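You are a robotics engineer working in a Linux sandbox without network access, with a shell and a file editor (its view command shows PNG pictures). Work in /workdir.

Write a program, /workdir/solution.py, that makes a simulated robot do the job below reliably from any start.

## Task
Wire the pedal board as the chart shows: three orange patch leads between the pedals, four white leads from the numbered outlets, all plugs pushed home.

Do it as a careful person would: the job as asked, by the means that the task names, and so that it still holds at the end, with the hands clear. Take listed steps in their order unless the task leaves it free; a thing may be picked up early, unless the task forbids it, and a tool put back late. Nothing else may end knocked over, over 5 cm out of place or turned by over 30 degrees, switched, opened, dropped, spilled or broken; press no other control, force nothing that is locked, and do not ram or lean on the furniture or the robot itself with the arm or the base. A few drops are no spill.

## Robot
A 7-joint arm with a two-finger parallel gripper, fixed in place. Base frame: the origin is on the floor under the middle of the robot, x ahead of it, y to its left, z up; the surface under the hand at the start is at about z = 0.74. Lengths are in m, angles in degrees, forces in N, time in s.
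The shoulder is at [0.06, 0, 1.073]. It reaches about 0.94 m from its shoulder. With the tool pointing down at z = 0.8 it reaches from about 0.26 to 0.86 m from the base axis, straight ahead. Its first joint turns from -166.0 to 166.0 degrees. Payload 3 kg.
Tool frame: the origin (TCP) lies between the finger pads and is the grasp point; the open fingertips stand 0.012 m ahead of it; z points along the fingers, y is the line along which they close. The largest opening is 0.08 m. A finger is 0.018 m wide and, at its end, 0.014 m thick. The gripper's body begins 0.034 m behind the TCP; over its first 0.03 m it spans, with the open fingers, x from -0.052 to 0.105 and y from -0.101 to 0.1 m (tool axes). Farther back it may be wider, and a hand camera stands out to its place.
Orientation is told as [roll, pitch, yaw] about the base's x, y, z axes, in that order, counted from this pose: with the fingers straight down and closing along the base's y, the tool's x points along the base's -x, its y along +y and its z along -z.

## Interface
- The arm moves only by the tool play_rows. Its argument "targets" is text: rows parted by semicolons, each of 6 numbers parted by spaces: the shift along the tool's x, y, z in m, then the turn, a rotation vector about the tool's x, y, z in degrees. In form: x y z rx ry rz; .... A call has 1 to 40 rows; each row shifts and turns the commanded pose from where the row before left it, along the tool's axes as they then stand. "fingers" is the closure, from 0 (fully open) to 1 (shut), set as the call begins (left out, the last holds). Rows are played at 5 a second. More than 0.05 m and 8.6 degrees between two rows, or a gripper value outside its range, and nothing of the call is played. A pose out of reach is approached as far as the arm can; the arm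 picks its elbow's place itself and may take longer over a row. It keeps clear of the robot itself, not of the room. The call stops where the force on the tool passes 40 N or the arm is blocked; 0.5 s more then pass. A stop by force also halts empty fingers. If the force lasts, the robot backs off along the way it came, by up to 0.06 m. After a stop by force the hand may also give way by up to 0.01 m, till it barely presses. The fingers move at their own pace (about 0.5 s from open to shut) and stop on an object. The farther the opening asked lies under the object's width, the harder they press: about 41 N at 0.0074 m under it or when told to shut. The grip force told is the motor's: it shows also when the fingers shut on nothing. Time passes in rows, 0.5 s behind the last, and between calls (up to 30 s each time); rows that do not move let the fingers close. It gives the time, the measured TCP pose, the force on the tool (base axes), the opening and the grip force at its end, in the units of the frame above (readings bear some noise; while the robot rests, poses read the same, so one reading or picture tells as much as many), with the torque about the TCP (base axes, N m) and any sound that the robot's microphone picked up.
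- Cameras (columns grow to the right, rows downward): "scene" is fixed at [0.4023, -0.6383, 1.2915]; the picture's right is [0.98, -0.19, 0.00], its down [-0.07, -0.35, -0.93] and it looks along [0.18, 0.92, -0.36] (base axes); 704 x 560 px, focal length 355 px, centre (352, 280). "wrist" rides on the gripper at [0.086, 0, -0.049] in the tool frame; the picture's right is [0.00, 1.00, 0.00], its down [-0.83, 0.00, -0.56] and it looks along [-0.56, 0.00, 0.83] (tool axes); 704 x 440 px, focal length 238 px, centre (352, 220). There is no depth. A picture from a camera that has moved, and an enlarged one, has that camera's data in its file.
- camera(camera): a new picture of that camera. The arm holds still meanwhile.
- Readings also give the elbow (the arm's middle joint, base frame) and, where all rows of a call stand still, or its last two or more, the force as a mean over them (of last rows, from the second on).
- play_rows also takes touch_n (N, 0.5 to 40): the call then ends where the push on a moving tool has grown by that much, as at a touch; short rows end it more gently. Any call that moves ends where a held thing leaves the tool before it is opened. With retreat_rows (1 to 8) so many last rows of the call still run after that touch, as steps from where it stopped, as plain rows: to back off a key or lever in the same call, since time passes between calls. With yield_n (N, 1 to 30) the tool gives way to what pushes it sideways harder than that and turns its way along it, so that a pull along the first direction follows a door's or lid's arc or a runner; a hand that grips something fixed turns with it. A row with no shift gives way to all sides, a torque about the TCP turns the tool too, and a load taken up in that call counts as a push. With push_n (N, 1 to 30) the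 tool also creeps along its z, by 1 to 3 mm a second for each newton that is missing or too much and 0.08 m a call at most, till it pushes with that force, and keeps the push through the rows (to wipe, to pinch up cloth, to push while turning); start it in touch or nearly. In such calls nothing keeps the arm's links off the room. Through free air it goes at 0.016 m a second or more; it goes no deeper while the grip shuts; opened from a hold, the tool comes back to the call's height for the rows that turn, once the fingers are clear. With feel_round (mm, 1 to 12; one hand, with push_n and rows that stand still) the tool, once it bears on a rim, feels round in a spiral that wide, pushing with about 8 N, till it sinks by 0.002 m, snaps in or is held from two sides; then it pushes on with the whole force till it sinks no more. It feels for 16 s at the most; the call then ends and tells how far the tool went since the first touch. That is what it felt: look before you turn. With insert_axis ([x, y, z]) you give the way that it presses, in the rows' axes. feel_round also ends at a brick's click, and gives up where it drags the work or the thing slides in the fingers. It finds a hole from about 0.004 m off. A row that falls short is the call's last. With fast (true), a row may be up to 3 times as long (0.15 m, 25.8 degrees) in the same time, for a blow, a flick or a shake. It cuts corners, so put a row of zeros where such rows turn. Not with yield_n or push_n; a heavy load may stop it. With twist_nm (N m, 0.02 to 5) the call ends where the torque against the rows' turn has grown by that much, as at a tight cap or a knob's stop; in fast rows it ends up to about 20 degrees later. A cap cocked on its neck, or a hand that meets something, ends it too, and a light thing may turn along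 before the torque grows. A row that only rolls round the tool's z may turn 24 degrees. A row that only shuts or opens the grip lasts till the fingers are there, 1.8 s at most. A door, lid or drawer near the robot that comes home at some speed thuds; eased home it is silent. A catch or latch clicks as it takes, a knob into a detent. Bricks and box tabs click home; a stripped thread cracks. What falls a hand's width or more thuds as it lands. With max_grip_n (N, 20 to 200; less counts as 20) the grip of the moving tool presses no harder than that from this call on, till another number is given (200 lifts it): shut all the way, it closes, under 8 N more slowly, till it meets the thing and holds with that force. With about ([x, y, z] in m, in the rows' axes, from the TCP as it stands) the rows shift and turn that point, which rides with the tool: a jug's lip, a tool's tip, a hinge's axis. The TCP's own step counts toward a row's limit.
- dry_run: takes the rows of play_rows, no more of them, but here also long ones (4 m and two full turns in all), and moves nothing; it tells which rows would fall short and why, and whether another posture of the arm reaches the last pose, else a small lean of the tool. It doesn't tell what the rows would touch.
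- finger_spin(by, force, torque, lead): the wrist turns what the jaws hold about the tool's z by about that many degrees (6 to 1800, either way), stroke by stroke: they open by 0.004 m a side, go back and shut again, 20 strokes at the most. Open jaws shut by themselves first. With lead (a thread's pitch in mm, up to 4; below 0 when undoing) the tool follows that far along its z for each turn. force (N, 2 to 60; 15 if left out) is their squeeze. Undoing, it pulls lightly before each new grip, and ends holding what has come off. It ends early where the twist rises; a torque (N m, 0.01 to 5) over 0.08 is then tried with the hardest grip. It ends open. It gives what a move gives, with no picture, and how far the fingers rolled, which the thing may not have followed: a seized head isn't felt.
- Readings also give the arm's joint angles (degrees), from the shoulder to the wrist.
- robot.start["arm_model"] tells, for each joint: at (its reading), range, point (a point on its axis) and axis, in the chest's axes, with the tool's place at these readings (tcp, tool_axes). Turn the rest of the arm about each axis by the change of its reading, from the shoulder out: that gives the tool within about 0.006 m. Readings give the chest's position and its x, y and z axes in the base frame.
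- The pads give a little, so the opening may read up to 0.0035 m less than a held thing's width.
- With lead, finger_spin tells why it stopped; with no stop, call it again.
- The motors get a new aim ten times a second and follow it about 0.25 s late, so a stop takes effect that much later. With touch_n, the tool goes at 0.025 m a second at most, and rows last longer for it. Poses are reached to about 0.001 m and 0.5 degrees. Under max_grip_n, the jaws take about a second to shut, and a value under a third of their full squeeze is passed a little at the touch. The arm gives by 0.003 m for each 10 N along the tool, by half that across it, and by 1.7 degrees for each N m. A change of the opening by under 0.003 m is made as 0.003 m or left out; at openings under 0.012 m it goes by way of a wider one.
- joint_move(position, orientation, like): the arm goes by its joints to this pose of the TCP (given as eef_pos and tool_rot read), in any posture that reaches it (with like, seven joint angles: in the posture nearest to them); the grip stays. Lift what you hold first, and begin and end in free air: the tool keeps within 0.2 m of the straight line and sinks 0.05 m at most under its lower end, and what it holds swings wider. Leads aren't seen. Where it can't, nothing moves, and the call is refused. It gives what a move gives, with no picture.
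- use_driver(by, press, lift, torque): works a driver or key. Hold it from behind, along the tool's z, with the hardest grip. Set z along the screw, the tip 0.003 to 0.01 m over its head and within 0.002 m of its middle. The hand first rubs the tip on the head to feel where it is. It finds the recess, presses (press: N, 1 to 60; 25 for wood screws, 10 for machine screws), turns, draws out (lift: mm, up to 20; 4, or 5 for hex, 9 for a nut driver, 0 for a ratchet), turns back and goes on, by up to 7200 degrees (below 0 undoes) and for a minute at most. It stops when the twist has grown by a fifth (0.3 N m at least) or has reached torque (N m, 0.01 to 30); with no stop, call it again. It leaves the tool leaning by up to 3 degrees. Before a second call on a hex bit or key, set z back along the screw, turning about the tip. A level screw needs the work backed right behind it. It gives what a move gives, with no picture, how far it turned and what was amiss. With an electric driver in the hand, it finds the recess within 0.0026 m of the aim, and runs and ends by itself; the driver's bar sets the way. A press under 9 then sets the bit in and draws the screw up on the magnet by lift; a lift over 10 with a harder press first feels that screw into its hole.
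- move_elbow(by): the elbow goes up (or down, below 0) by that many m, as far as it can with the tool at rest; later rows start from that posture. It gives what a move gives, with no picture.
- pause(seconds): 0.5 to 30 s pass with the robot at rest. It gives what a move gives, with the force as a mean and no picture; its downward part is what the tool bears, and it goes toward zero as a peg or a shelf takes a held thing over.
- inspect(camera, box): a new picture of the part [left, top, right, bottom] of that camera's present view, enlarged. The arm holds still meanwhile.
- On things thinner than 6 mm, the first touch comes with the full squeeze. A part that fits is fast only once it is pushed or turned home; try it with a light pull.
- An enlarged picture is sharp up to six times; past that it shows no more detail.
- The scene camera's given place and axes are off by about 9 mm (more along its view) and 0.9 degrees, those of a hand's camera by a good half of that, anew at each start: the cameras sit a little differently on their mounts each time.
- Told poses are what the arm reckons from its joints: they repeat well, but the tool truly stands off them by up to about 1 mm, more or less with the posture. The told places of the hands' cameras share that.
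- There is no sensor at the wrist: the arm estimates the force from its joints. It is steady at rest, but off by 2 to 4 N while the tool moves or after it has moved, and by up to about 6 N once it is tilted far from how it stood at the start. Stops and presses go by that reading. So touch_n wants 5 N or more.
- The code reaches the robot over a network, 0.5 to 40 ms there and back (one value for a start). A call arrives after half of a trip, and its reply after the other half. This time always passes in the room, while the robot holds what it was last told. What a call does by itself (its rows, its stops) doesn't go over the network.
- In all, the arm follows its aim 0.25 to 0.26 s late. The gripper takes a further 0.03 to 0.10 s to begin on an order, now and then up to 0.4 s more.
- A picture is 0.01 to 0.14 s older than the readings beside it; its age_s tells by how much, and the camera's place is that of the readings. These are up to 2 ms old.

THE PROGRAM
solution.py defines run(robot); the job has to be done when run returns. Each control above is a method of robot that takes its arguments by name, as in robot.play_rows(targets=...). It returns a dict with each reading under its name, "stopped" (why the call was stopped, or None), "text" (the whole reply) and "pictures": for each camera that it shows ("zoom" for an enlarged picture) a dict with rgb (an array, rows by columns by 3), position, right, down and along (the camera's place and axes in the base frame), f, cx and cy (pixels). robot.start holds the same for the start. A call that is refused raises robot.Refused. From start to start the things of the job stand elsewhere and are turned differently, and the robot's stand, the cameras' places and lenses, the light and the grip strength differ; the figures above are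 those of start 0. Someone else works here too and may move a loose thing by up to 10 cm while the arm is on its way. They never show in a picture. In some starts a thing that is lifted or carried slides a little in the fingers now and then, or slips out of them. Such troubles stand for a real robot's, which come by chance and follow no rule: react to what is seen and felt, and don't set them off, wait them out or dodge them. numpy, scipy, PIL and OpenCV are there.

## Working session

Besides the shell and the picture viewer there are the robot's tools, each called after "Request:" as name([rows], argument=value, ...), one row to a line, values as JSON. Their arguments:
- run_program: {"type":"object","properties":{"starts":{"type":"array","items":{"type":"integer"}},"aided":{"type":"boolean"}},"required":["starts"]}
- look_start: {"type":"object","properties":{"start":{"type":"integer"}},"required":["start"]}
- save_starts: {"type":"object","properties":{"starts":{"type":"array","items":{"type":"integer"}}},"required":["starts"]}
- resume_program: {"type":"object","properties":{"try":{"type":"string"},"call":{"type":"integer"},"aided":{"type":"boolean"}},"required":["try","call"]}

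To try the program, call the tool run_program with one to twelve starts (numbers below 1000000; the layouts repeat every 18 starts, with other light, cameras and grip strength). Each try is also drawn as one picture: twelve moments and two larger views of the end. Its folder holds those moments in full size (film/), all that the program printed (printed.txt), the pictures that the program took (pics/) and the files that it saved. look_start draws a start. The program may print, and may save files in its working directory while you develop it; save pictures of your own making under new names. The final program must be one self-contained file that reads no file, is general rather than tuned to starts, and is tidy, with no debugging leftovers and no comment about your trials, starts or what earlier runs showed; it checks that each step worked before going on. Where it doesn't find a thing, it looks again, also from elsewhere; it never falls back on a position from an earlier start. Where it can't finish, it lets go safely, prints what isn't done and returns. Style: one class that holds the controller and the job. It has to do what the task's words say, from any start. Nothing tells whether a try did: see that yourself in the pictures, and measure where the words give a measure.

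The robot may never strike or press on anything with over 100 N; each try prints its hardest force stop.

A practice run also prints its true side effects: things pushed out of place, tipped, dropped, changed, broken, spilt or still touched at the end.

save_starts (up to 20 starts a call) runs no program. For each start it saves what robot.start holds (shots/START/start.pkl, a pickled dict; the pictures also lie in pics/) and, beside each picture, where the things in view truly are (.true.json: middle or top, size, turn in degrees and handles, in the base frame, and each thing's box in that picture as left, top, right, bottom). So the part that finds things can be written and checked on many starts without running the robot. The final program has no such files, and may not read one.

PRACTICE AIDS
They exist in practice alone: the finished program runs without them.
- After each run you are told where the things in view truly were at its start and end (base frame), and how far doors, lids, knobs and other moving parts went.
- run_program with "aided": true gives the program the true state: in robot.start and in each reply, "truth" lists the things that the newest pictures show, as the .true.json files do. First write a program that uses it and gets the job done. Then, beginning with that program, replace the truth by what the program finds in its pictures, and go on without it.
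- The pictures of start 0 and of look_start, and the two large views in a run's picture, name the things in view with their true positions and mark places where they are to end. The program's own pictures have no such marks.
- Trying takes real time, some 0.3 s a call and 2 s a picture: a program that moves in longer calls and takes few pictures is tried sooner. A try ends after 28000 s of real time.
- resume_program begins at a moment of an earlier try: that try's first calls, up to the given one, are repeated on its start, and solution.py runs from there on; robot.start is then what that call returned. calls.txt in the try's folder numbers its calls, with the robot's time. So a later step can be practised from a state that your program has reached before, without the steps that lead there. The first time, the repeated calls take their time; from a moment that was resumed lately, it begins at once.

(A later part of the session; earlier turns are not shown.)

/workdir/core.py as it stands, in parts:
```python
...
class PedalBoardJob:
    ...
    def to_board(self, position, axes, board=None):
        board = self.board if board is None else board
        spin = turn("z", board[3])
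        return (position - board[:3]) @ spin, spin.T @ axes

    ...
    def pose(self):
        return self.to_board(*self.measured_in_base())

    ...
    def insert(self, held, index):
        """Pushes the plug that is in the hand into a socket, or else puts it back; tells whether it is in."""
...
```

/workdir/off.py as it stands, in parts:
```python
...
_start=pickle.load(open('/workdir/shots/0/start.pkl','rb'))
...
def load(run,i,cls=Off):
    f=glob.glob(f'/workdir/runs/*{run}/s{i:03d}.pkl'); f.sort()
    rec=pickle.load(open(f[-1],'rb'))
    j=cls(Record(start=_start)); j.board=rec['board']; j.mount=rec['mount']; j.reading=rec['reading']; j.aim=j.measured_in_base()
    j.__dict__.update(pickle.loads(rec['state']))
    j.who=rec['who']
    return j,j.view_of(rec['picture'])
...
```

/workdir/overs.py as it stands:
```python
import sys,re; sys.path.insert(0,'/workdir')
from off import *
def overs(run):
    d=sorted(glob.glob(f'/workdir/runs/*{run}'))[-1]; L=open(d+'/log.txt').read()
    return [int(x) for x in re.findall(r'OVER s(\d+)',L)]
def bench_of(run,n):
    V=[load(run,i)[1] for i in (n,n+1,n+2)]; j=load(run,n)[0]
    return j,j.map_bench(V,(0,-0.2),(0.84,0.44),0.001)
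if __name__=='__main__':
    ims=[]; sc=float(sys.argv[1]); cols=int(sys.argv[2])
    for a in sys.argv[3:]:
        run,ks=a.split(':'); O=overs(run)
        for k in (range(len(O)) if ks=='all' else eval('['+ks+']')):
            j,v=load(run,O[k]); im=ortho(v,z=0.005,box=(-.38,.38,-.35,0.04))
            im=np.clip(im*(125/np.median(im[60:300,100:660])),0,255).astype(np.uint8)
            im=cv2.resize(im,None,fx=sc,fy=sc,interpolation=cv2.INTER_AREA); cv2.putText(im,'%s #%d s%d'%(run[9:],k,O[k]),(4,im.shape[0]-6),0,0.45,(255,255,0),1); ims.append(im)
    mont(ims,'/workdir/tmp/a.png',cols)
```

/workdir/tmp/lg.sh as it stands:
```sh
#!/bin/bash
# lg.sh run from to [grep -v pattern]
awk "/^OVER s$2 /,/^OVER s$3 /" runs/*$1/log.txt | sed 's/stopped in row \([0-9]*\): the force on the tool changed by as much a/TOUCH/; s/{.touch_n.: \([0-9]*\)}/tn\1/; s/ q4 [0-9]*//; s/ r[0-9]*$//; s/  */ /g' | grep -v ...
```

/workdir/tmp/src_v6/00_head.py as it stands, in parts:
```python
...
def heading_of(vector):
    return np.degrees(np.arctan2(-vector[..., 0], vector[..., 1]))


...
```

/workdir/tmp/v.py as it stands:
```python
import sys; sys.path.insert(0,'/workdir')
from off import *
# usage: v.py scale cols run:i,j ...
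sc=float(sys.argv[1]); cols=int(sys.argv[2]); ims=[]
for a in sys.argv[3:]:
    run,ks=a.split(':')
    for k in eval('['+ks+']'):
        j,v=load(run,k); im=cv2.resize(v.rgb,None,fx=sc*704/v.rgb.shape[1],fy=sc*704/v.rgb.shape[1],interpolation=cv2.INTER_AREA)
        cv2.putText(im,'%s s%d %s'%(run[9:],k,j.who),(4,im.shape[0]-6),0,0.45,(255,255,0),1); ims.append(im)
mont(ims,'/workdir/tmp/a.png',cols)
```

View /workdir/tmp/b.png

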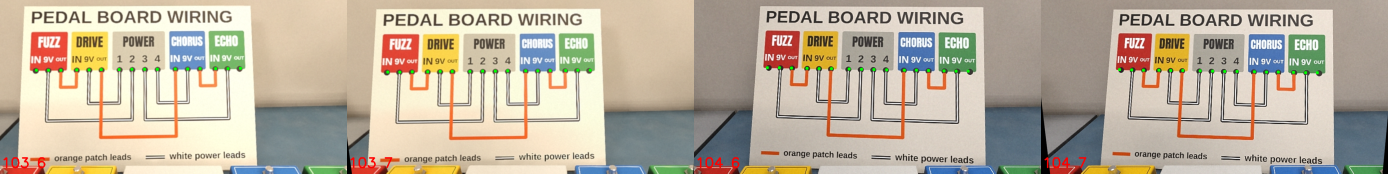

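View /workdir/tmp/a.png

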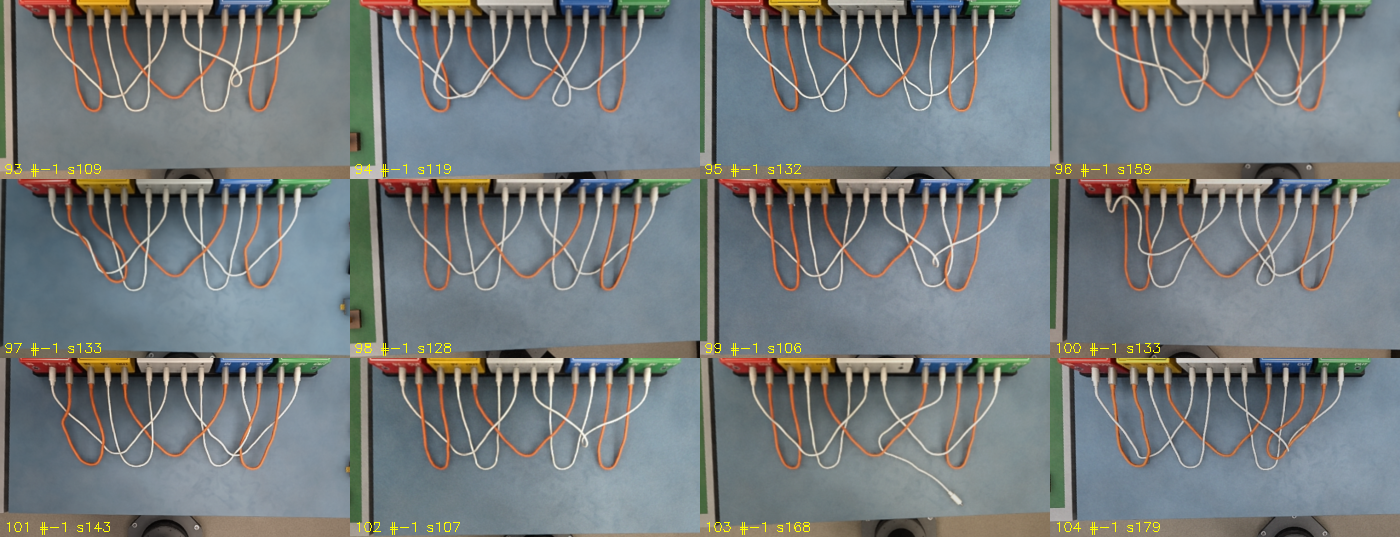

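```bash
cd /workdir && grep -E "^(OVER|STEP|RESULT|BOARD|SEATS|CHECKED|  pull|  close)" runs/019_start104/log.txt | sed -n '24,200p' | cut -c1-250; python3 overs.py 0.46 4 019_start104:8,9,10,11,12,14,15,16,17,18,19,20,21,22,23,24
```

```text
RESULT 14 True t 296 real 2182
OVER s55 pa(-9,-83,6.5|-7 m0.92)-pa(32,-88,6.5|-6 m0.88):7 pa(-195,-69,6.5|2 m0.90)-pa(-165,-58,6.5|10 m0.93):7 po(-95,-65,5.5|-3 m0.99)-po(-53,-69,5.5|-3 m0.98):8 po(-261,-140,5.5|20 m0.99)-po(-221,-143,5.5|14 m1.00):8 S14-po(301,-49,5.5|-13 m0.96):
STEP take pa(-195,-69,6.5|2 m0.90) -> 2 cost 1.2 s58 cpu 11.0
  close pa(-192,-68,6.5|1 m0.96)
RESULT 2 True t 342 real 2387
OVER s63 pa(-9,-83,6.5|-7 m0.93)-pa(32,-88,6.5|-6 m0.88):7 S2-pa(-139,-49,6.5|-18 m0.89):5 po(-95,-65,5.5|-2 m0.99)-po(-53,-69,5.5|-3 m0.98):8 po(-263,-134,5.5|14 m0.66)-po(-221,-143,5.5|14 m1.00):18 S14-po(301,-49,5.5|-14 m0.96):10 
STEP take pa(-139,-49,6.5|-18 m0.89) -> 3 cost 5.4 s66 cpu 12.5
  close pa(-136,-46,6.5|-19 m0.83)
RESULT 3 False t 383 real 2601
OVER s72 pa(-9,-81,6.5|-8 m0.85)-pa(33,-86,6.5|-7 m0.84):7 S2-pa(-134,-50,6.5|-18 m0.89):6 po(-261,-139,5.5|9 m0.98)-po(-219,-141,5.5|15 m0.99):10 po(-93,-63,5.5|-5 m0.99)-po(-51,-67,5.5|-5 m0.99):8 S14-po(302,-47,5.5|-16 m0.96):13 
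STEP take po(-51,-67,5.5|-5 m0.99) -> 6 cost 0.0 s75 cpu 5.6
  close po(-51,-68,5.5|-3 m0.99)
RESULT 6 True t 416 real 2749
OVER s80 pa(-9,-81,6.5|-7 m0.85)-pa(32,-86,6.5|-7 m0.86):10 S2-pa(-134,-50,6.5|-19 m0.91):5 po(-261,-139,5.5|9 m0.97)-po(-219,-140,5.5|14 m0.99):10 S14-po(302,-47,5.5|-16 m0.94):13 po(-108,-39,5.5|3 m1.00)-S6:9 
STEP tug pa(-134,-50,6.5|-19 m0.91) -> 3 cost 7.0 s83 cpu 4.6
OVER s83 pa(-9,-82,6.5|-7 m0.92)-pa(32,-88,6.5|-7 m0.89):9 S2-pa(-34,-89,6.5|-9 m0.91):4 po(-263,-140,5.5|7 m0.98)-po(-220,-141,5.5|16 m0.99):7 S14-po(302,-48,5.5|-14 m0.93):11 po(-108,-40,5.5|4 m1.00)-S6:12 
STEP take po(-108,-40,5.5|4 m1.00) -> 4 cost 0.6 s86 cpu 9.0
  close po(-107,-39,5.5|3 m1.00)
RESULT 4 True t 489 real 3146
OVER s90 pa(-9,-82,6.5|-7 m0.92)-pa(32,-87,6.5|-7 m0.89):7 S2-pa(-36,-90,6.5|-11 m0.89):3 po(-263,-140,5.5|7 m0.96)-po(-220,-141,5.5|16 m0.99):7 S14-po(302,-47,5.5|-14 m0.95):11 
STEP tug pa(-36,-90,6.5|-11 m0.89) -> 3 cost 9.0 s93 cpu 5.1
OVER s94 pa(-9,-82,6.5|-7 m0.90)-pa(32,-88,6.5|-6 m0.89):7 S2-pa(-113,-170,6.5|-16 m0.88):4 po(-264,-140,5.5|8 m0.98)-po(-221,-141,5.5|17 m1.00):11 S14-po(301,-49,5.5|-14 m0.94):11 
STEP take pa(-113,-170,6.5|-16 m0.88) -> 3 cost 8.5 s97 cpu 8.5
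  close pa(-111,-167,6.5|-16 m0.88)
RESULT 3 False t 582 real 3635
OVER s100 pa(-9,-81,6.5|-7 m0.83)-pa(33,-86,6.5|-7 m0.87):7 S2-pa(-111,-197,6.5|-38 m0.80):4 po(-262,-139,5.5|4 m0.95)-po(-219,-140,5.5|14 m1.00):15 S14-po(302,-47,5.5|-16 m0.96):12 
STEP take pa(33,-86,6.5|-7 m0.87) -> 10 cost 1.7 s103 cpu 4.2
  close pa(33,-89,6.5|-7 m0.87)
RESULT 10 True t 642 real 3923
OVER s108 pa(-6,-82,6.5|31 m0.88)-S10:5 S2-pa(-110,-197,6.5|-38 m0.81):4 po(-261,-139,5.5|5 m0.96)-po(-219,-139,5.5|14 m0.99):15 S14-po(302,-47,5.5|-16 m0.95):12 
STEP take pa(-6,-82,6.5|31 m0.88) -> 5 cost 0.0 s111 cpu 12.7
  close pa(-6,-83,6.5|31 m0.85)
RESULT 5 True t 693 real 4141
OVER s116 S2-pa(-110,-197,6.5|-38 m0.81):4 po(-262,-139,5.5|5 m0.96)-po(-219,-140,5.5|14 m0.99):14 S14-po(302,-47,5.5|-16 m0.95):12 
STEP take po(-219,-140,5.5|14 m0.99) -> 7 cost 3.6 s119 cpu 12.2
  close po(-218,-139,5.5|13 m1.00)
RESULT 7 True t 760 real 4505
OVER s124 S2-pa(-90,-185,6.5|-25 m0.84):4 S14-po(302,-47,5.5|-15 m0.97):12 po(-268,-95,5.5|66 m0.99)-S7:10 
STEP tug pa(-90,-185,6.5|-25 m0.84) -> 3 cost 11.0 s127 cpu 2.0
OVER s127 S2-pa(-135,-254,6.5|-64 m0.85):5 S14-po(302,-48,5.5|-14 m0.92):11 po(-268,-95,5.5|69 m0.92)-S7:18 
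STEP take po(302,-48,5.5|-14 m0.92) -> 8 cost 1.4 s130 cpu 0.8
  close po(302,-50,5.5|-13 m0.98)
RESULT 8 True t 830 real 4849
OVER s134 S2-pa(-135,-253,6.5|-64 m0.84):5 po(-268,-95,5.5|68 m0.93)-S7:20 
OVER s138 S2-pa(-137,-255,6.5|-64 m0.84):5 po(-147,-55,5.5|20 m1.00)-S7:31 
OVER s142 S2-pa(-134,-252,6.5|-64 m0.84):4 po(-145,-54,5.5|20 m1.00)-S7:34 
STEP take po(-145,-54,5.5|20 m1.00) -> 1 cost 5.6 s145 cpu 2.2
  close po(-144,-55,5.5|20 m1.00)
RESULT 1 True t 895 real 5202
OVER s150 S2-pa(-133,-252,6.5|-64 m0.84):5 
STEP take pa(-133,-252,6.5|-64 m0.84) -> 3 cost 4.2 s153 cpu 0.1
  close pa(-132,-251,6.5|-64 m0.85)
RESULT 3 True t 931 real 5370
OVER s158  
SEATS s161 [1, 2, 3, 4, 5, 6, 7, 8, 9, 10, 11, 12, 13, 14]
CHECKED False
OVER s167 po(-318,-44,5.5|59 m0.89)-S6:19 
STEP tug po(-318,-44,5.5|59 m0.89) -> 4 cost 7.0 s170 cpu 0.4
OVER s171 po(-288,-67,5.5|50 m0.96)-S6:16 
STEP take po(-288,-67,5.5|50 m0.96) -> 4 cost 4.3 s174 cpu 0.6
  close po(-283,-64,5.5|53 m1.00)
RESULT 4 True t 1011 real 5722
OVER s179  
SEATS s182 [1, 2, 3, 4, 5, 6, 7, 8, 9, 10, 11, 12, 13, 14]
CHECKED True
```

View /workdir/tmp/a.png

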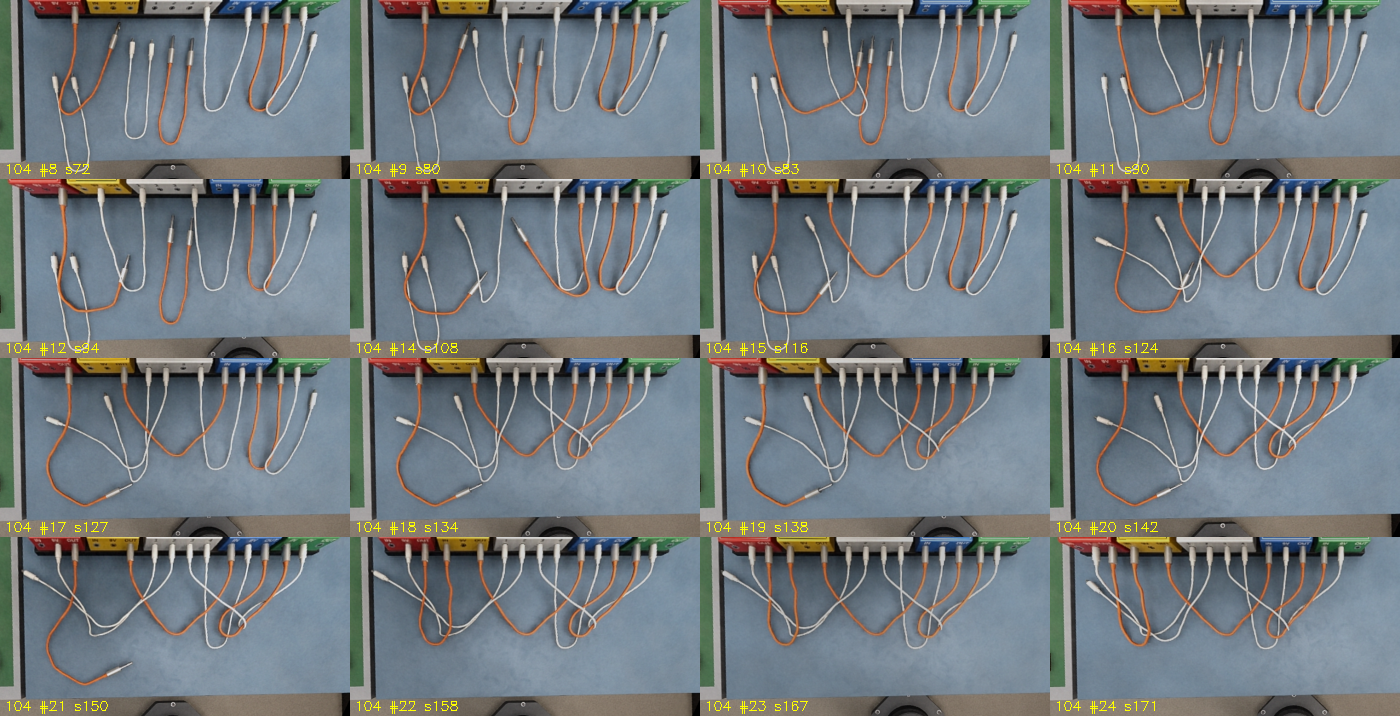

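```bash
cd /workdir && tmp/lg.sh 019_start104 94 100 | cut -c1-200; tmp/lg.sh 019_start104 83 90 | grep -E "press|push|shove" | cut -c1-200; python3 tmp/v.py 0.66 3 019_start104:97,98,99
```

```text
OVER s94 pa(-9,-82,6.5|-7 m0.90)-pa(32,-88,6.5|-6 m0.89):7 S2-pa(-113,-170,6.5|-16 m0.88):4 po(-264,-140,5.5|8 m0.98)-po(-221,-141,5.5|17 m1.00):11 S14-po(301,-49,5.5|-14
STEP take pa(-113,-170,6.5|-16 m0.88) -> 3 cost 8.5 s97 cpu 8.5
 close pa(-111,-167,6.5|-16 m0.88)
 plan cost 7.9 lean 9 skew 0 slide 0 open 21 back 51 ENTRY [-20. -5.]
 [take] t551 n5 at [-112. -170.3 78. ] err [ 0. 0.2 -0.5] 0.3 F [ 0. 2. -1.] gap 20.7
 lying pa(-111,-167,5.3|-17,1 m0.48)
 plan cost 7.4 lean 9 skew -0 slide 0 open 21 back 51 ENTRY [-20. -5.]
 [land] t556 n2 at [-132.7 -175.6 72.9] err [-0.3 -0.5 -0.6] 0.4 F [-1. 1. -1.] gap 1.6
 [land] t557 n2 at [-131.9 -175.7 61.3] err [ 0.5 -0.6 -0.7] 0.4 F [-0. 1. -1.] gap 1.6
 [land] t559 n1 at [-131.5 -175.4 27.1] err [ 0.9 -0.2 -0.4] 0.4 F [-1. 1. -0.] gap 1.6 tn9
 [land] t560 n1 at [-112.7 -170.6 27.1] err [-0.2 -0.4 -0.4] 0.4 F [-1. 1. -1.] gap 1.6 tn9
 [land] t561 n1 at [-112.5 -170.5 27.1] err [-0. -0.3 -0.4] 0.2 F [-1. 2. -1.] gap 20.5
 [land] t562 n1 at [-112. -170.3 13.3] err [ 0.5 -0.1 -0.2] 0.2 F [0. 0. 1.] gap 20.5 tn9
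 [grip] t564 n1 at [-112. -170.1 13.3] err [ 0.5 0. -0.2] 0.2 F [-1. 1. 0.] gap 12.4
 [draw_out] t565 n2 at [-114. -174.3 14.8] err [13.2 44.7 -3.7] 0.2 F [-0. 4. -0.] gap 12.2 tn6 TOUCH
 [draw_out] t566 n1 at [-114.3 -175.7 15.1] err [12.9 43.3 -3.4] 0.3 F [-1. 5. -2.] gap 11.5 tn6 TOUCH
 [draw_out] t567 n1 at [-114.8 -176.3 16. ] err [12.4 42.7 -2.5] 0.7 F [-1. 6. 1.] gap 11.5 tn6 TOUCH
 [put_down] t568 n4 at [-124.3 -216.9 75.8] err [2.5 2.2 0.8] 0.5 F [ 3. 12. -3.] gap 11.3 heard: pop
 [land] t569 n2 at [-124.7 -216.4 41. ] err [2.1 2.6 1.7] 0.5 F [ 3. 13. 2.] gap 11.3
 [land] t571 n1 at [-123.7 -215. 17.9] err [3. 4.1 2.6] 0.7 F [ 4. 15. 3.] gap 11.3 tn9
 [let_go] t578 n1 at [-121.5 -211.7 20.1] err [5.2 7.4 4.8] 1.1 F [-0. 1. -1.] gap 20.5
 [rise] t582 n2 at [-125.9 -220. 99.6] err [ 0.8 -0.9 -0.4] 0.3 F [ 0. 5. -2.] gap 20.5 tn6
 [rise] t582 n2 at [-126. -220.2 99.5] err [ 0.8 -1.1 -0.5] 0.3 F [ 0. 5. -2.] gap 20.5
 take None gap 20.5
RESULT 3 False t 582 real 3635
 [get_clear] t589 n3 at [-127.4 -220.9 240.5] err [-1.5 -0.7 0.5] 0.2 F [-1. 0. -3.] gap 20.2 tn6
 [get_clear] t590 n2 at [-127.4 -220.7 240.2] err [-1.5 -0.5 0.2] 0.2 F [-1. 1. -3.] gap 20.2
OVER s100 pa(-9,-81,6.5|-7 m0.83)-pa(33,-86,6.5|-7 m0.87):7 S2-pa(-111,-197,6.5|-38 m0.80):4 po(-262,-139,5.5|4 m0.95)-po(-219,-140,5.5|14 m1.00):15 S14-po(302,-47,5.5|-1
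 [press] t484 n1 at [-132.5 -17.6 52.4] err [-0.3 -4.2 -0.7] 0.8 F [ 4. -13. 3.] gap 9.7 tn38
 [press] t486 n8 at [-132.3 -14.9 52.1] err [-0.5 -4.5 -1.1] 0.6 F [ 4. -15. 1.] gap 9.7 tn38 heard: snap
 [press] t487 n1 at [-132.2 -15. 52. ] err [ 0.3 0.4 -0.3] 0.3 F [ 0. 0. -1.] gap 9.7
 [push_in] t488 n1 at [-132.8 -15.7 52.3] err [-0.3 -0.3 0. ] 0.3 F [ 1. 1. -1.] gap 15.6
 push True home filled
```

View /workdir/tmp/a.png

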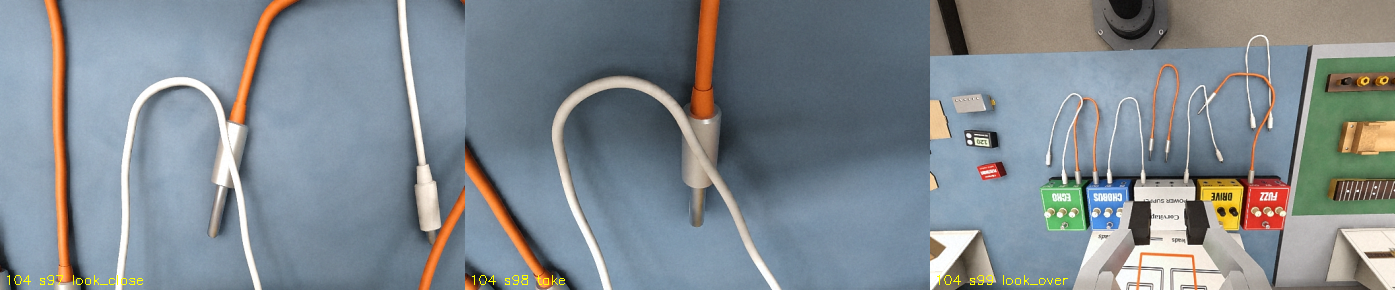

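```bash
cd /workdir && grep -E "^(OVER|STEP|RESULT|BOARD|SEATS|CHECKED|  pull|  close|  tug|  plan)" runs/019_start103/log.txt | tail -32 | cut -c1-200; grep -c "pop" runs/01[0-9]_*/log.txt | grep -v ":0"; python3 overs.py 0.46 4 019_start103:5,6,7,11,12,13,22,23,24,25,26,27,28,29,30
```

```text
STEP take po(-273,-179,5.5|74 m0.93) -> 1 cost 0.0 s135 cpu 0.2
  close po(-272,-180,5.5|73 m0.84)
  plan cost 0.0 lean 0 skew 0 slide 0 open 19 back 12
  plan cost 0.0 lean 0 skew 0 slide 0 open 19 back 12
RESULT 1 True t 891 real 4970
OVER s139 S9-po(193,-290,5.5|-114 m0.86):16 
STEP tug po(193,-290,5.5|-114 m0.86) -> 11 cost 11.0 s142 cpu 0.1
  tug None
OVER s143 S9-po(192,-289,5.5|-114 m0.81):13 
STEP tug po(192,-289,5.5|-114 m0.81) -> 11 cost 13.0 s146 cpu 0.1
  tug None
OVER s147 S9-po(194,-290,5.5|-113 m0.94):17 
STEP lay back po(194,-290,5.5|-113 m0.94) -> 11 cost 14.0 s150 cpu 0.0
  pull 9 True
OVER s150 po(117,-252,5.5|-103 m0.80)-po(123,-200,5.5|-56 m0.82):13 
STEP take po(123,-200,5.5|-56 m0.82) -> 11 cost 4.0 s153 cpu 0.2
  close po(123,-200,5.5|-56 m0.92)
  plan cost 0.0 lean 0 skew 0 slide 0 open 19 back 12
  plan cost 0.0 lean 0 skew 0 slide 0 open 19 back 12
RESULT 11 True t 953 real 5291
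OVER s157 po(121,-254,5.5|-112 m0.80)-S11:11 
STEP tug po(121,-254,5.5|-112 m0.80) -> 9 cost 7.0 s160 cpu 0.1
  tug cost 3.8 from [  99. -246.   12.] 65 to [ 179. -251.   12.] 20
OVER s161 S11-po(196,-272,5.5|-135 m0.83):10 
STEP tug po(196,-272,5.5|-135 m0.83) -> 9 cost 9.0 s164 cpu 0.0
  tug cost 8.3 from [ 166. -242.   12.] 45 to [  56. -242.   12.] 78
OVER s165 po(101,-251,5.5|-113 m0.84)-S11:14 
STEP tug po(101,-251,5.5|-113 m0.84) -> 9 cost 11.0 s168 cpu 0.0
  tug cost 4.3 from [  77. -242.   12.] 64 to [ 157. -247.   12.] 19
OVER s168 S11-po(177,-267,5.5|-135 m0.86):12 
STEP tug po(177,-267,5.5|-135 m0.86) -> 9 cost 13.0 s171 cpu 0.1
  tug cost 7.7 from [ 161. -251.   12.] 45 to [  51. -251.   12.] 83
runs/010_start54/log.txt:1
runs/010_start57/log.txt:2
runs/010_start61/log.txt:2
runs/010_start65/log.txt:1
runs/010_start68/log.txt:2
runs/011_start73/log.txt:1
runs/014_start77/log.txt:1
runs/017_start80/log.txt:1
runs/018_start75/log.txt:10
runs/018_start77/log.txt:1
runs/018_start80/log.txt:3
runs/019_start103/log.txt:1
runs/019_start104/log.txt:1Traceback (most recent call last):
  File "/workdir/overs.py", line 14, in <module>
    j,v=load(run,O[k]); im=ortho(v,z=0.005,box=(-.38,.38,-.35,0.04))
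                 ~^^^
IndexError: list index out of range
```

View /workdir/tmp/a.png

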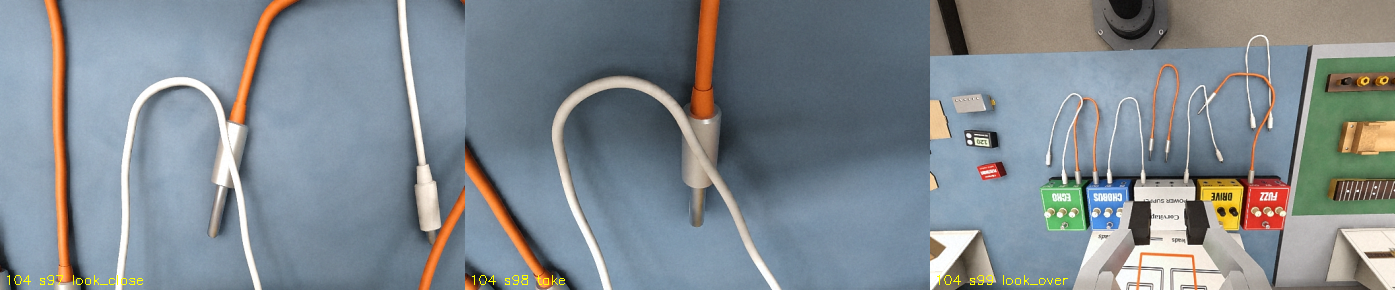

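```bash
cd /workdir && python3 overs.py 0.46 4 019_start103:5,6,7,11,12,13,14,22,25,26,27,28; tmp/lg.sh 019_start103 43 55 | cut -c1-180 | head -60
```

```text
OVER s43 pa(-198,-146,6.5|18 m0.87)-pa(-157,-137,6.5|14 m0.87):7 pa(-47,-83,6.5|10 m0.90)-pa(-6,-76,6.5|10 m0.89):9 po(-302,-97,5.5|18 m0.92)-po(-261,-85,5.5|18 m0.95):8 
STEP tug po(215,-188,5.5|-92 m0.56) -> 11 cost 7.0 s46 cpu 1.9
 tug cost 5.2 from [ 121. -192. 12.] 99 to [ 64. -248. 12.] 105
 [tug] t231 n16 at [ 120.9 -192.6 71.4] err [-0.2 -0.5 -0.9] 0.3 F [ 1. -1. -0.] gap 13.7
 [land] t232 n2 at [ 121. -192.4 61.5] err [-0.2 -0.3 -0.5] 0.3 F [ 0. -1. -1.] gap 13.7
 [land] t234 n2 at [ 121.2 -192.9 11.3] err [ 0.1 -0.8 -1. ] 0.3 F [ 2. -0. -0.] gap 13.7 tn9
 [tug] t236 n1 at [ 121.1 -193. 11.4] err [-0. -0.9 -0.9] 0.2 F [ 2. -0. 0.] gap 3.4 stopped in row 1: the held thing left the tool; the commande
 [tug] t236 n3 at [ 121.1 -193. 14.6] err [57.5 54.7 -7.7] 5.9 F [ 2. -1. -1.] gap 3.4 tn7 stopped in row 1: the held thing left the tool; the commande
 [tug] t237 n1 at [ 121.1 -193.1 14.4] err [ 0. -0.1 -0.2] 0.1 F [ 2. -1. -1.] gap 14.4
 [rise] t241 n2 at [ 121.1 -193.5 100.3] err [ 0. -0.6 0.3] 0.2 F [1. 0. 0.] gap 14.4 tn6
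 [rise] t242 n2 at [ 121.1 -193.5 100.3] err [-0. -0.5 0.3] 0.1 F [1. 0. 1.] gap 14.4
 [get_clear] t248 n3 at [ 121.1 -193.2 239.9] err [-0.1 -0.2 -0.1] 0.2 F [-2. 1. -0.] gap 14.4 tn6
 [get_clear] t249 n2 at [ 121.1 -193.2 239.7] err [-0.1 -0.2 -0.3] 0.1 F [-2. 1. -0.] gap 14.4
OVER s47 pa(-198,-146,6.5|18 m0.87)-pa(-157,-137,6.5|14 m0.88):7 pa(-47,-83,6.5|11 m0.88)-pa(-6,-75,6.5|10 m0.88):9 po(-302,-96,5.5|19 m0.95)-po(-262,-85,5.5|19 m0.95):8 
STEP tug po(213,-187,5.5|-92 m0.60) -> 11 cost 9.0 s50 cpu 3.1
 tug cost 5.5 from [ 119. -191. 12.] 98 to [ 40. -268. 12.] 105
 [tug] t267 n15 at [ 117.7 -191.6 71.7] err [-0.9 -0.5 -0.6] 0.1 F [ 0. -2. 0.] gap 14.4
 [land] t268 n2 at [ 119. -190.8 63.2] err [0.4 0.3 1.2] 0.1 F [ 2. -1. 2.] gap 14.4
 [land] t271 n2 at [ 118.9 -190.2 14.3] err [0.2 0.9 2. ] 0.2 F [ 0. -3. 5.] gap 14.2 tn9
 [tug] t273 n1 at [ 118.3 -189.6 14.1] err [-0.3 1.5 1.8] 0.4 F [1. 1. 0.] gap 2.4 stopped in row 1: the held thing left the tool; the commande
 [tug] t278 n4 at [ 39.9 -267.5 22.2] err [ 0.4 0.1 -0.1] 0.2 F [1. 1. 1.] gap 2.4 tn7
 [tug] t279 n1 at [ 39.9 -267.1 16.4] err [0.4 0.5 0.1] 0.2 F [1. 1. 1.] gap 2.4
 [tug] t280 n1 at [ 39.9 -267.1 16.4] err [0.4 0.4 0.1] 0.2 F [1. 1. 1.] gap 14.4
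 [rise] t283 n2 at [ 39.6 -268. 100.3] err [ 0.1 -0.4 0.3] 0.3 F [0. 1. 2.] gap 14.4 tn6
 [rise] t284 n2 at [ 39.6 -268. 100.2] err [ 0.1 -0.4 0.2] 0.2 F [0. 1. 2.] gap 14.4
 [get_clear] t290 n3 at [ 39.8 -267.9 240.5] err [ 0.3 -0.4 0.5] 0.3 F [ 1. 0. -0.] gap 14.4 tn6
 [get_clear] t292 n2 at [ 39.8 -268.1 240.2] err [ 0.3 -0.5 0.2] 0.2 F [ 1. 0. -0.] gap 14.4
OVER s51 pa(-47,-84,6.5|10 m0.85)-pa(-5,-76,6.5|10 m0.85):10 pa(-198,-147,6.5|17 m0.85)-pa(-157,-138,6.5|15 m0.86):7 po(-301,-97,5.5|18 m0.96)-po(-260,-86,5.5|17 m0.98):9
STEP take pa(-157,-138,6.5|15 m0.86) -> 3 cost 0.0 s54 cpu 5.0
 close pa(-157,-139,6.5|14 m0.87)
 plan cost 0.0 lean 0 skew 0 slide 0 open 21 back 12
 [take] t308 n4 at [-156. -139.7 76.9] err [ 0.5 0.7 -0.4] 0.5 F [-0. 1. 1.] gap 21.4
 lying pa(-157,-138,4.9|14,1 m0.59)
 plan cost 0.0 lean 0 skew 0 slide 0 open 21 back 12
 [land] t310 n2 at [-156.4 -139.2 36.6] err [0.1 1. 0.3] 0.4 F [1. 2. 1.] gap 21.4
 [land] t311 n1 at [-156.1 -139.3 12.1] err [ 0.4 0.9 -0.2] 0.4 F [ 1. 2. -1.] gap 21.4 tn9
 [grip] t312 n1 at [-156.2 -139.3 12.2] err [ 0.4 1. -0.1] 0.4 F [ 1. 2. -1.] gap 11.5
 [draw_out] t314 n4 at [-152.9 -151.1 75.4] err [0.7 0.8 0.4] 0.4 F [-1. -2. -1.] gap 11.5
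 take held(-1.3,0.0,7.2 lean -0.7 m0.00) gap 11.5
 [line_up] t315 n3 at [-152.2 -115.7 75.4] err [0.8 0.3 0.4] 0.3 F [-0. -1. 2.] gap 11.5
 sight held(-1.2,-0.3,6.6 lean 0.4 m0.74) [-0.1, -0.6, 0.0]
 [line_up] t316 n3 at [-164.9 -71.8 49.9] err [0.5 1. 0.1] 0.3 F [-1. 0. 0.] gap 11.5
 sight held(-0.9,-0.4,6.6 lean 0.4 m0.75) [0.1, -1.0, 0.0]
 lined ('held(-1.0,-0.3,6.6 lean 0.4 m0.74)', [0.1, -1.0, 0.0])
 [feed] t318 n1 at [-164.5 -51.4 50.6] err [0.8 0.6 0.8] 0.3 F [-2. -1. -2.] gap 11.5 tn8
 [feed] t319 n1 at [-165.2 -35. 49.8] err [0.6 0. 0.5] 0.4 F [-3. -2. -1.] gap 11.5 tn11
 [press] t321 n1 at [-165.5 -17. 49.7] err [ 0.3 -1.9 -0.6] 0.2 F [ -0. -10. -0.] gap 11.5 tn38 heard: snap
 [press] t321 n1 at [-165.5 -16.9 49.6] err [-0.2 0.6 -0.2] 0.4 F [-2. -3. -2.] gap 11.5
 [push_in] t323 n1 at [-164.9 -16. 50.7] err [0.3 1.4 0.9] 0.2 F [-0. -0. -0.] gap 17.5
 push True home filled
 [rise] t324 n3 at [-165. -16.5 100.6] err [0.3 0.9 0.6] 0.2 F [ 1. -1. -0.] gap 17.5
RESULT 3 True t 324 real 2380
OVER s59 pa(-47,-84,6.5|10 m0.85)-pa(-5,-77,6.5|10 m0.84):10 pa(-252,-70,6.5|36 m0.82)-S3:6 po(-301,-97,5.5|18 m0.95)-po(-260,-87,5.5|18 m0.90):8 po(-123,-96,5.5|-1 m0.98
STEP tug pa(-252,-70,6.5|36 m0.82) -> 2 cost 7.0 s62 cpu 2.5
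 tug cost 3.2 from [-221. -114. 12.] 38 to [-147. -196. 12.] 40
 [tug] t339 n9 at [-220.6 -113.6 72.1] err [ 0.3 0.6 -0.2] 0.4 F [ 2. -1. -1.] gap 13.7
 [land] t340 n2 at [-220.6 -113.1 36.9] err [0.3 1.1 0.6] 0.4 F [ 1. -1. 1.] gap 13.7
 [land] t341 n1 at [-220.1 -113.4 12.6] err [0.8 0.8 0.3] 0.4 F [1. 0. 1.] gap 13.7 tn9
 [tug] t342 n1 at [-220.1 -113.4 12.6] err [0.8 0.8 0.3] 0.4 F [1. 0. 1.] gap 4.8
 [tug] t348 n4 at [-146.2 -194.7 22.5] err [1.1 1.3 0.2] 0.5 F [1. 0. 0.] gap 4.8 tn7
```

View /workdir/tmp/a.png

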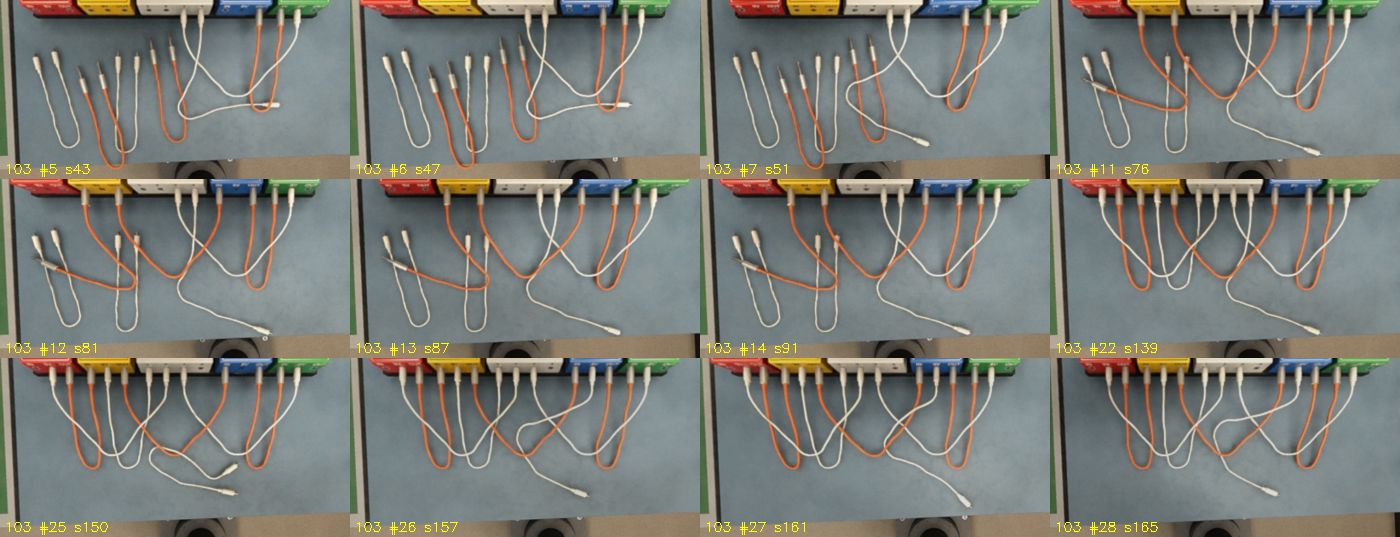

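```bash
cd /workdir && cat > tmp/q7.py <<'EOF'
import sys,re; sys.path.insert(0,'/workdir')
from off import *
from off import _start
print(_start['arm_model']['range'])
for run in ('019_start103','019_start97','019_start100'):
  fs=sorted(glob.glob('runs/%s/s*.pkl'%run))
  for f in fs:
    rec=pickle.load(open(f,'rb'))
    if rec['who']!='take': continue
    j,v=load(run,int(f[-7:-4])); p,R=j.pose(); r=rec['reading']
    sh=j.to_board(j.shoulder,np.eye(3))[0]
    az=heading_of(p-sh); h=heading_of(-R[:,0])
    t=[l for l in r['text'].split('\n') if 'allow' in l]
    print(run[-3:],(p*1e3).round(),'h %.0f az %.0f  az-h %.0f'%(h,az,az-h),np.round(r['joint angles']),t)
EOF
python3 tmp/q7.py | cut -c1-190; grep -n "HEADINGS" src/*.py; grep -h "HEADINGS =" tmp/src_v*/00_head.py
```

```text
[[-164.0, 164.0], [-99.0, 99.0], [-164.0, 164.0], [6.0, 174.0], [-164.0, 164.0], [-33.0, 179.0], [-209.0, 119.0]]
103 [ 30. -98.  77.] h 6 az 16  az-h 10 [ 50.  24.   8. 130.  -6.  27.  15.] ["joints allow a turn about the tool's z of: [150.0, -260.0]"]
103 [ 90. -68.  78.] h -22 az 9  az-h 32 [ 52.  24.   0. 128.  -4.  24.  35.] ["joints allow a turn about the tool's z of: [130.0, -280.0]"]
103 [ 225. -125.   78.] h 9 az -6  az-h -15 [ 31.  18.   5. 139.  -5.  23. -11.] ["joints allow a turn about the tool's z of: [180.0, -240.0]"]
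103 [174. -77.  78.] h -10 az 0  az-h 11 [ 40.  23.   2. 130.  -2.  27.  12.] ["joints allow a turn about the tool's z of: [150.0, -260.0]"]
103 [150. -50.  80.] h -1 az 3  az-h 4 [ 42.  25.   3. 130.  -7.  16.   9.] ["joints allow a turn about the tool's z of: [160.0, -260.0]"]
103 [-156. -140.   77.] h 14 az 35  az-h 21 [ 53.  31.  24. 120. -23.  33.  36.] ["joints allow a turn about the tool's z of: [130.0, -270.0]"]
103 [-48. -87.  77.] h 10 az 23  az-h 13 [ 39.  31.  26. 121. -24.  33.  29.] ["joints allow a turn about the tool's z of: [140.0, -260.0]"]
103 [ -5. -75.  79.] h -22 az 19  az-h 41 [ 39.  30.  21. 120. -11.  37.  47.] ["joints allow a turn about the tool's z of: [110.0, -290.0]"]
103 [ -85. -109.   78.] h 3 az 28  az-h 25 [ 42.  30.  26. 122. -25.  33.  41.] ["joints allow a turn about the tool's z of: [130.0, -270.0]"]
103 [-124.  -98.   77.] h 0 az 30  az-h 30 [ 46.  34.  27. 116. -26.  36.  47.] ["joints allow a turn about the tool's z of: [120.0, -280.0]"]
103 [  29. -102.   77.] h -18 az 16  az-h 34 [ 14.  32.  42. 128. -39.  33.  61.] ["joints allow a turn about the tool's z of: [130.0, -280.0]"]
103 [-253. -165.   78.] h 67 az 44  az-h -23 [ 37.  52.  54. 107. -55.  52.   9.] ["joints allow a turn about the tool's z of: [160.0, -220.0]"]
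103 [-235. -207.   78.] h 11 az 45  az-h 34 [ 37.  45.  52. 117. -52.  45.  67.] ["joints allow a turn about the tool's z of: [100.0, -280.0]"]
103 [-271. -180.   78.] h 73 az 46  az-h -27 [ 37.  55.  57. 106. -58.  54.   6.] ["joints allow a turn about the tool's z of: [170.0, -220.0]"]
103 [ 121. -202.   77.] h -56 az 8  az-h 64 [ -3.  17.  47. 151. -36.  21.  90.] ["joints allow a turn about the tool's z of: [40.0, -320.0]"]
t97 [ 65. -91.  78.] h -26 az -4  az-h 22 [  8.  36. -10. 107.  10.  38.  16.] ["joints allow a turn about the tool's z of: [130.0, -260.0]"]
t97 [ 28. -65.  79.] h 22 az -0  az-h -22 [ -0.  38.   1. 103.   1.  36. -24.] ["joints allow a turn about the tool's z of: [170.0, -210.0]"]
t97 [210. -79.  77.] h 4 az -16  az-h -20 [-10.  41.  -6.  97.   6.  42. -23.] ["joints allow a turn about the tool's z of: [160.0, -210.0]"]
t97 [241. -76.  78.] h -36 az -18  az-h 18 [ -3.  43. -16.  96.  15.  40.   9.] ["joints allow a turn about the tool's z of: [130.0, -250.0]"]
t97 [163. -82.  77.] h 3 az -12  az-h -15 [ -4.  39.  -7. 101.   7.  40. -19.] ["joints allow a turn about the tool's z of: [160.0, -220.0]"]
t97 [125. -93.  78.] h 32 az -9  az-h -41 [-13.  35.   5. 110.   3.  30. -44.] ["joints allow a turn about the tool's z of: [190.0, -200.0]"]
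t97 [ 152. -238.   77.] h 88 az -15  az-h -103 [-32.  21.  17. 135. -15.  25. -92.] ["joints allow a turn about the tool's z of: [260.0, -150.0]"]
t97 [-121.  -51.   79.] h -7 az 12  az-h 20 [ 15.  40.  -2. 102.  -7.  26.  26.] ["joints allow a turn about the tool's z of: [130.0, -260.0]"]
t97 [-161.  -46.   79.] h 9 az 15  az-h 6 [13. 42.  4. 99. -8. 28. 12.] ["joints allow a turn about the tool's z of: [140.0, -250.0]"]
t97 [ -62. -135.   77.] h -0 az 8  az-h 9 [  7.  31.   2. 116.  -2.  33.  10.] ["joints allow a turn about the tool's z of: [140.0, -250.0]"]
t97 [  11. -114.   78.] h -50 az 1  az-h 51 [ 11.  33.  -8. 112.   8.  35.  46.] ["joints allow a turn about the tool's z of: [100.0, -290.0]"]
t97 [-270.  -72.   78.] h 3 az 24  az-h 21 [21. 49.  6. 83. -5. 49. 24.] ["joints allow a turn about the tool's z of: [120.0, -250.0]"]
t97 [-196. -163.   77.] h -0 az 21  az-h 22 [ 17.  32.   5. 114.  -5.  34.  25.] ["joints allow a turn about the tool's z of: [130.0, -270.0]"]
t97 [-154.  -90.   77.] h -26 az 16  az-h 42 [ 18.  39.  -1. 100.   1.  40.  41.] ["joints allow a turn about the tool's z of: [100.0, -280.0]"]
t97 [-158. -100.   77.] h -23 az 16  az-h 39 [ 21.  38.  -4. 103.   4.  39.  37.] ["joints allow a turn about the tool's z of: [110.0, -280.0]"]
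t97 [-242. -125.   77.] h 71 az 24  az-h -47 [ 12.  40.  15. 101. -14.  41. -38.] ["joints allow a turn about the tool's z of: [190.0, -190.0]"]
100 [181. -79.  78.] h 2 az -15  az-h -18 [ 39.  41.  -9.  97.   9.  42. -23.] ["joints allow a turn about the tool's z of: [160.0, -220.0]"]
100 [121. -69.  77.] h 7 az -10  az-h -18 [ 42.  41.  -6.  98.   6.  41. -21.] ["joints allow a turn about the tool's z of: [160.0, -220.0]"]
100 [ 255. -130.   78.] h 36 az -23  az-h -59 [ 26.  38.  -2. 104.   2.  38. -60.] ["joints allow a turn about the tool's z of: [210.0, -180.0]"]
100 [-14. -55.  78.] h 8 az 1  az-h -6 [ 50.  39.  -3. 102.   5.  33. -10.] ["joints allow a turn about the tool's z of: [150.0, -230.0]"]
100 [-53. -84.  77.] h 10 az 5  az-h -5 [ 55.  37.  -4. 104.   4.  38.  -8.] ["joints allow a turn about the tool's z of: [150.0, -230.0]"]
100 [-100.  -89.   77.] h 5 az 9  az-h 4 [ 58.  37.  -2. 104.   2.  38.   3.] ["joints allow a turn about the tool's z of: [140.0, -240.0]"]
100 [-240.  -51.   79.] h -7 az 20  az-h 26 [72. 45. -7. 94. -2. 30. 30.] ["joints allow a turn about the tool's z of: [120.0, -270.0]"]
100 [-266.  -67.   79.] h 30 az 22  az-h -8 [62. 44.  6. 94. -6. 33. -5.] ["joints allow a turn about the tool's z of: [150.0, -230.0]"]
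100 [-202. -136.   77.] h 2 az 19  az-h 17 [ 66.  34.  -1. 110.   0.  36.  17.] ["joints allow a turn about the tool's z of: [130.0, -260.0]"]
100 [-124.  -89.   78.] h -23 az 11  az-h 34 [ 68.  37. -10. 107.   6.  32.  32.] ["joints allow a turn about the tool's z of: [110.0, -280.0]"]
100 [-101.  -94.   78.] h -52 az 9  az-h 61 [ 69.  37. -14. 107.  10.  36.  56.] ["joints allow a turn about the tool's z of: [90.0, -300.0]"]
100 [ 279. -103.   79.] h -33 az -24  az-h 10 [ 35.  42. -13. 100.  13.  34.   2.] ["joints allow a turn about the tool's z of: [140.0, -250.0]"]
100 [ 127. -116.   78.] h -21 az -11  az-h 10 [ 44.  35. -10. 110.   9.  36.   4.] ["joints allow a turn about the tool's z of: [140.0, -250.0]"]
100 [ 107. -217.   78.] h 6 az -12  az-h -17 [ 28.  22.   6. 132.  -5.  26. -13.] ["joints allow a turn about the tool's z of: [180.0, -230.0]"]
100 [  -6. -207.   78.] h 93 az 1  az-h -92 [ 24.  24.  21. 132. -19.  27. -79.] ["joints allow a turn about the tool's z of: [250.0, -160.0]"]
src/00_head.py:50:HEADINGS = (-75, 150)
src/50_grasp.py:146:                if not HEADINGS[0] <= heading <= HEADINGS[1]:
src/50_grasp.py:324:                facing = np.clip(pinch.facing + np.clip(wrap(heading - pinch.heading), -45, 45), HEADINGS[0], 105)
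src/70_job.py:67:                fee += max(HEADINGS[0] + 10 - lands.heading, 0) / 5 + 6 * self.attempts["lay back", second]
HEADINGS = (-75, 150)
HEADINGS = (-75, 150)
HEADINGS = (-75, 150)
HEADINGS = (-75, 150)
HEADINGS = (-75, 150)
```

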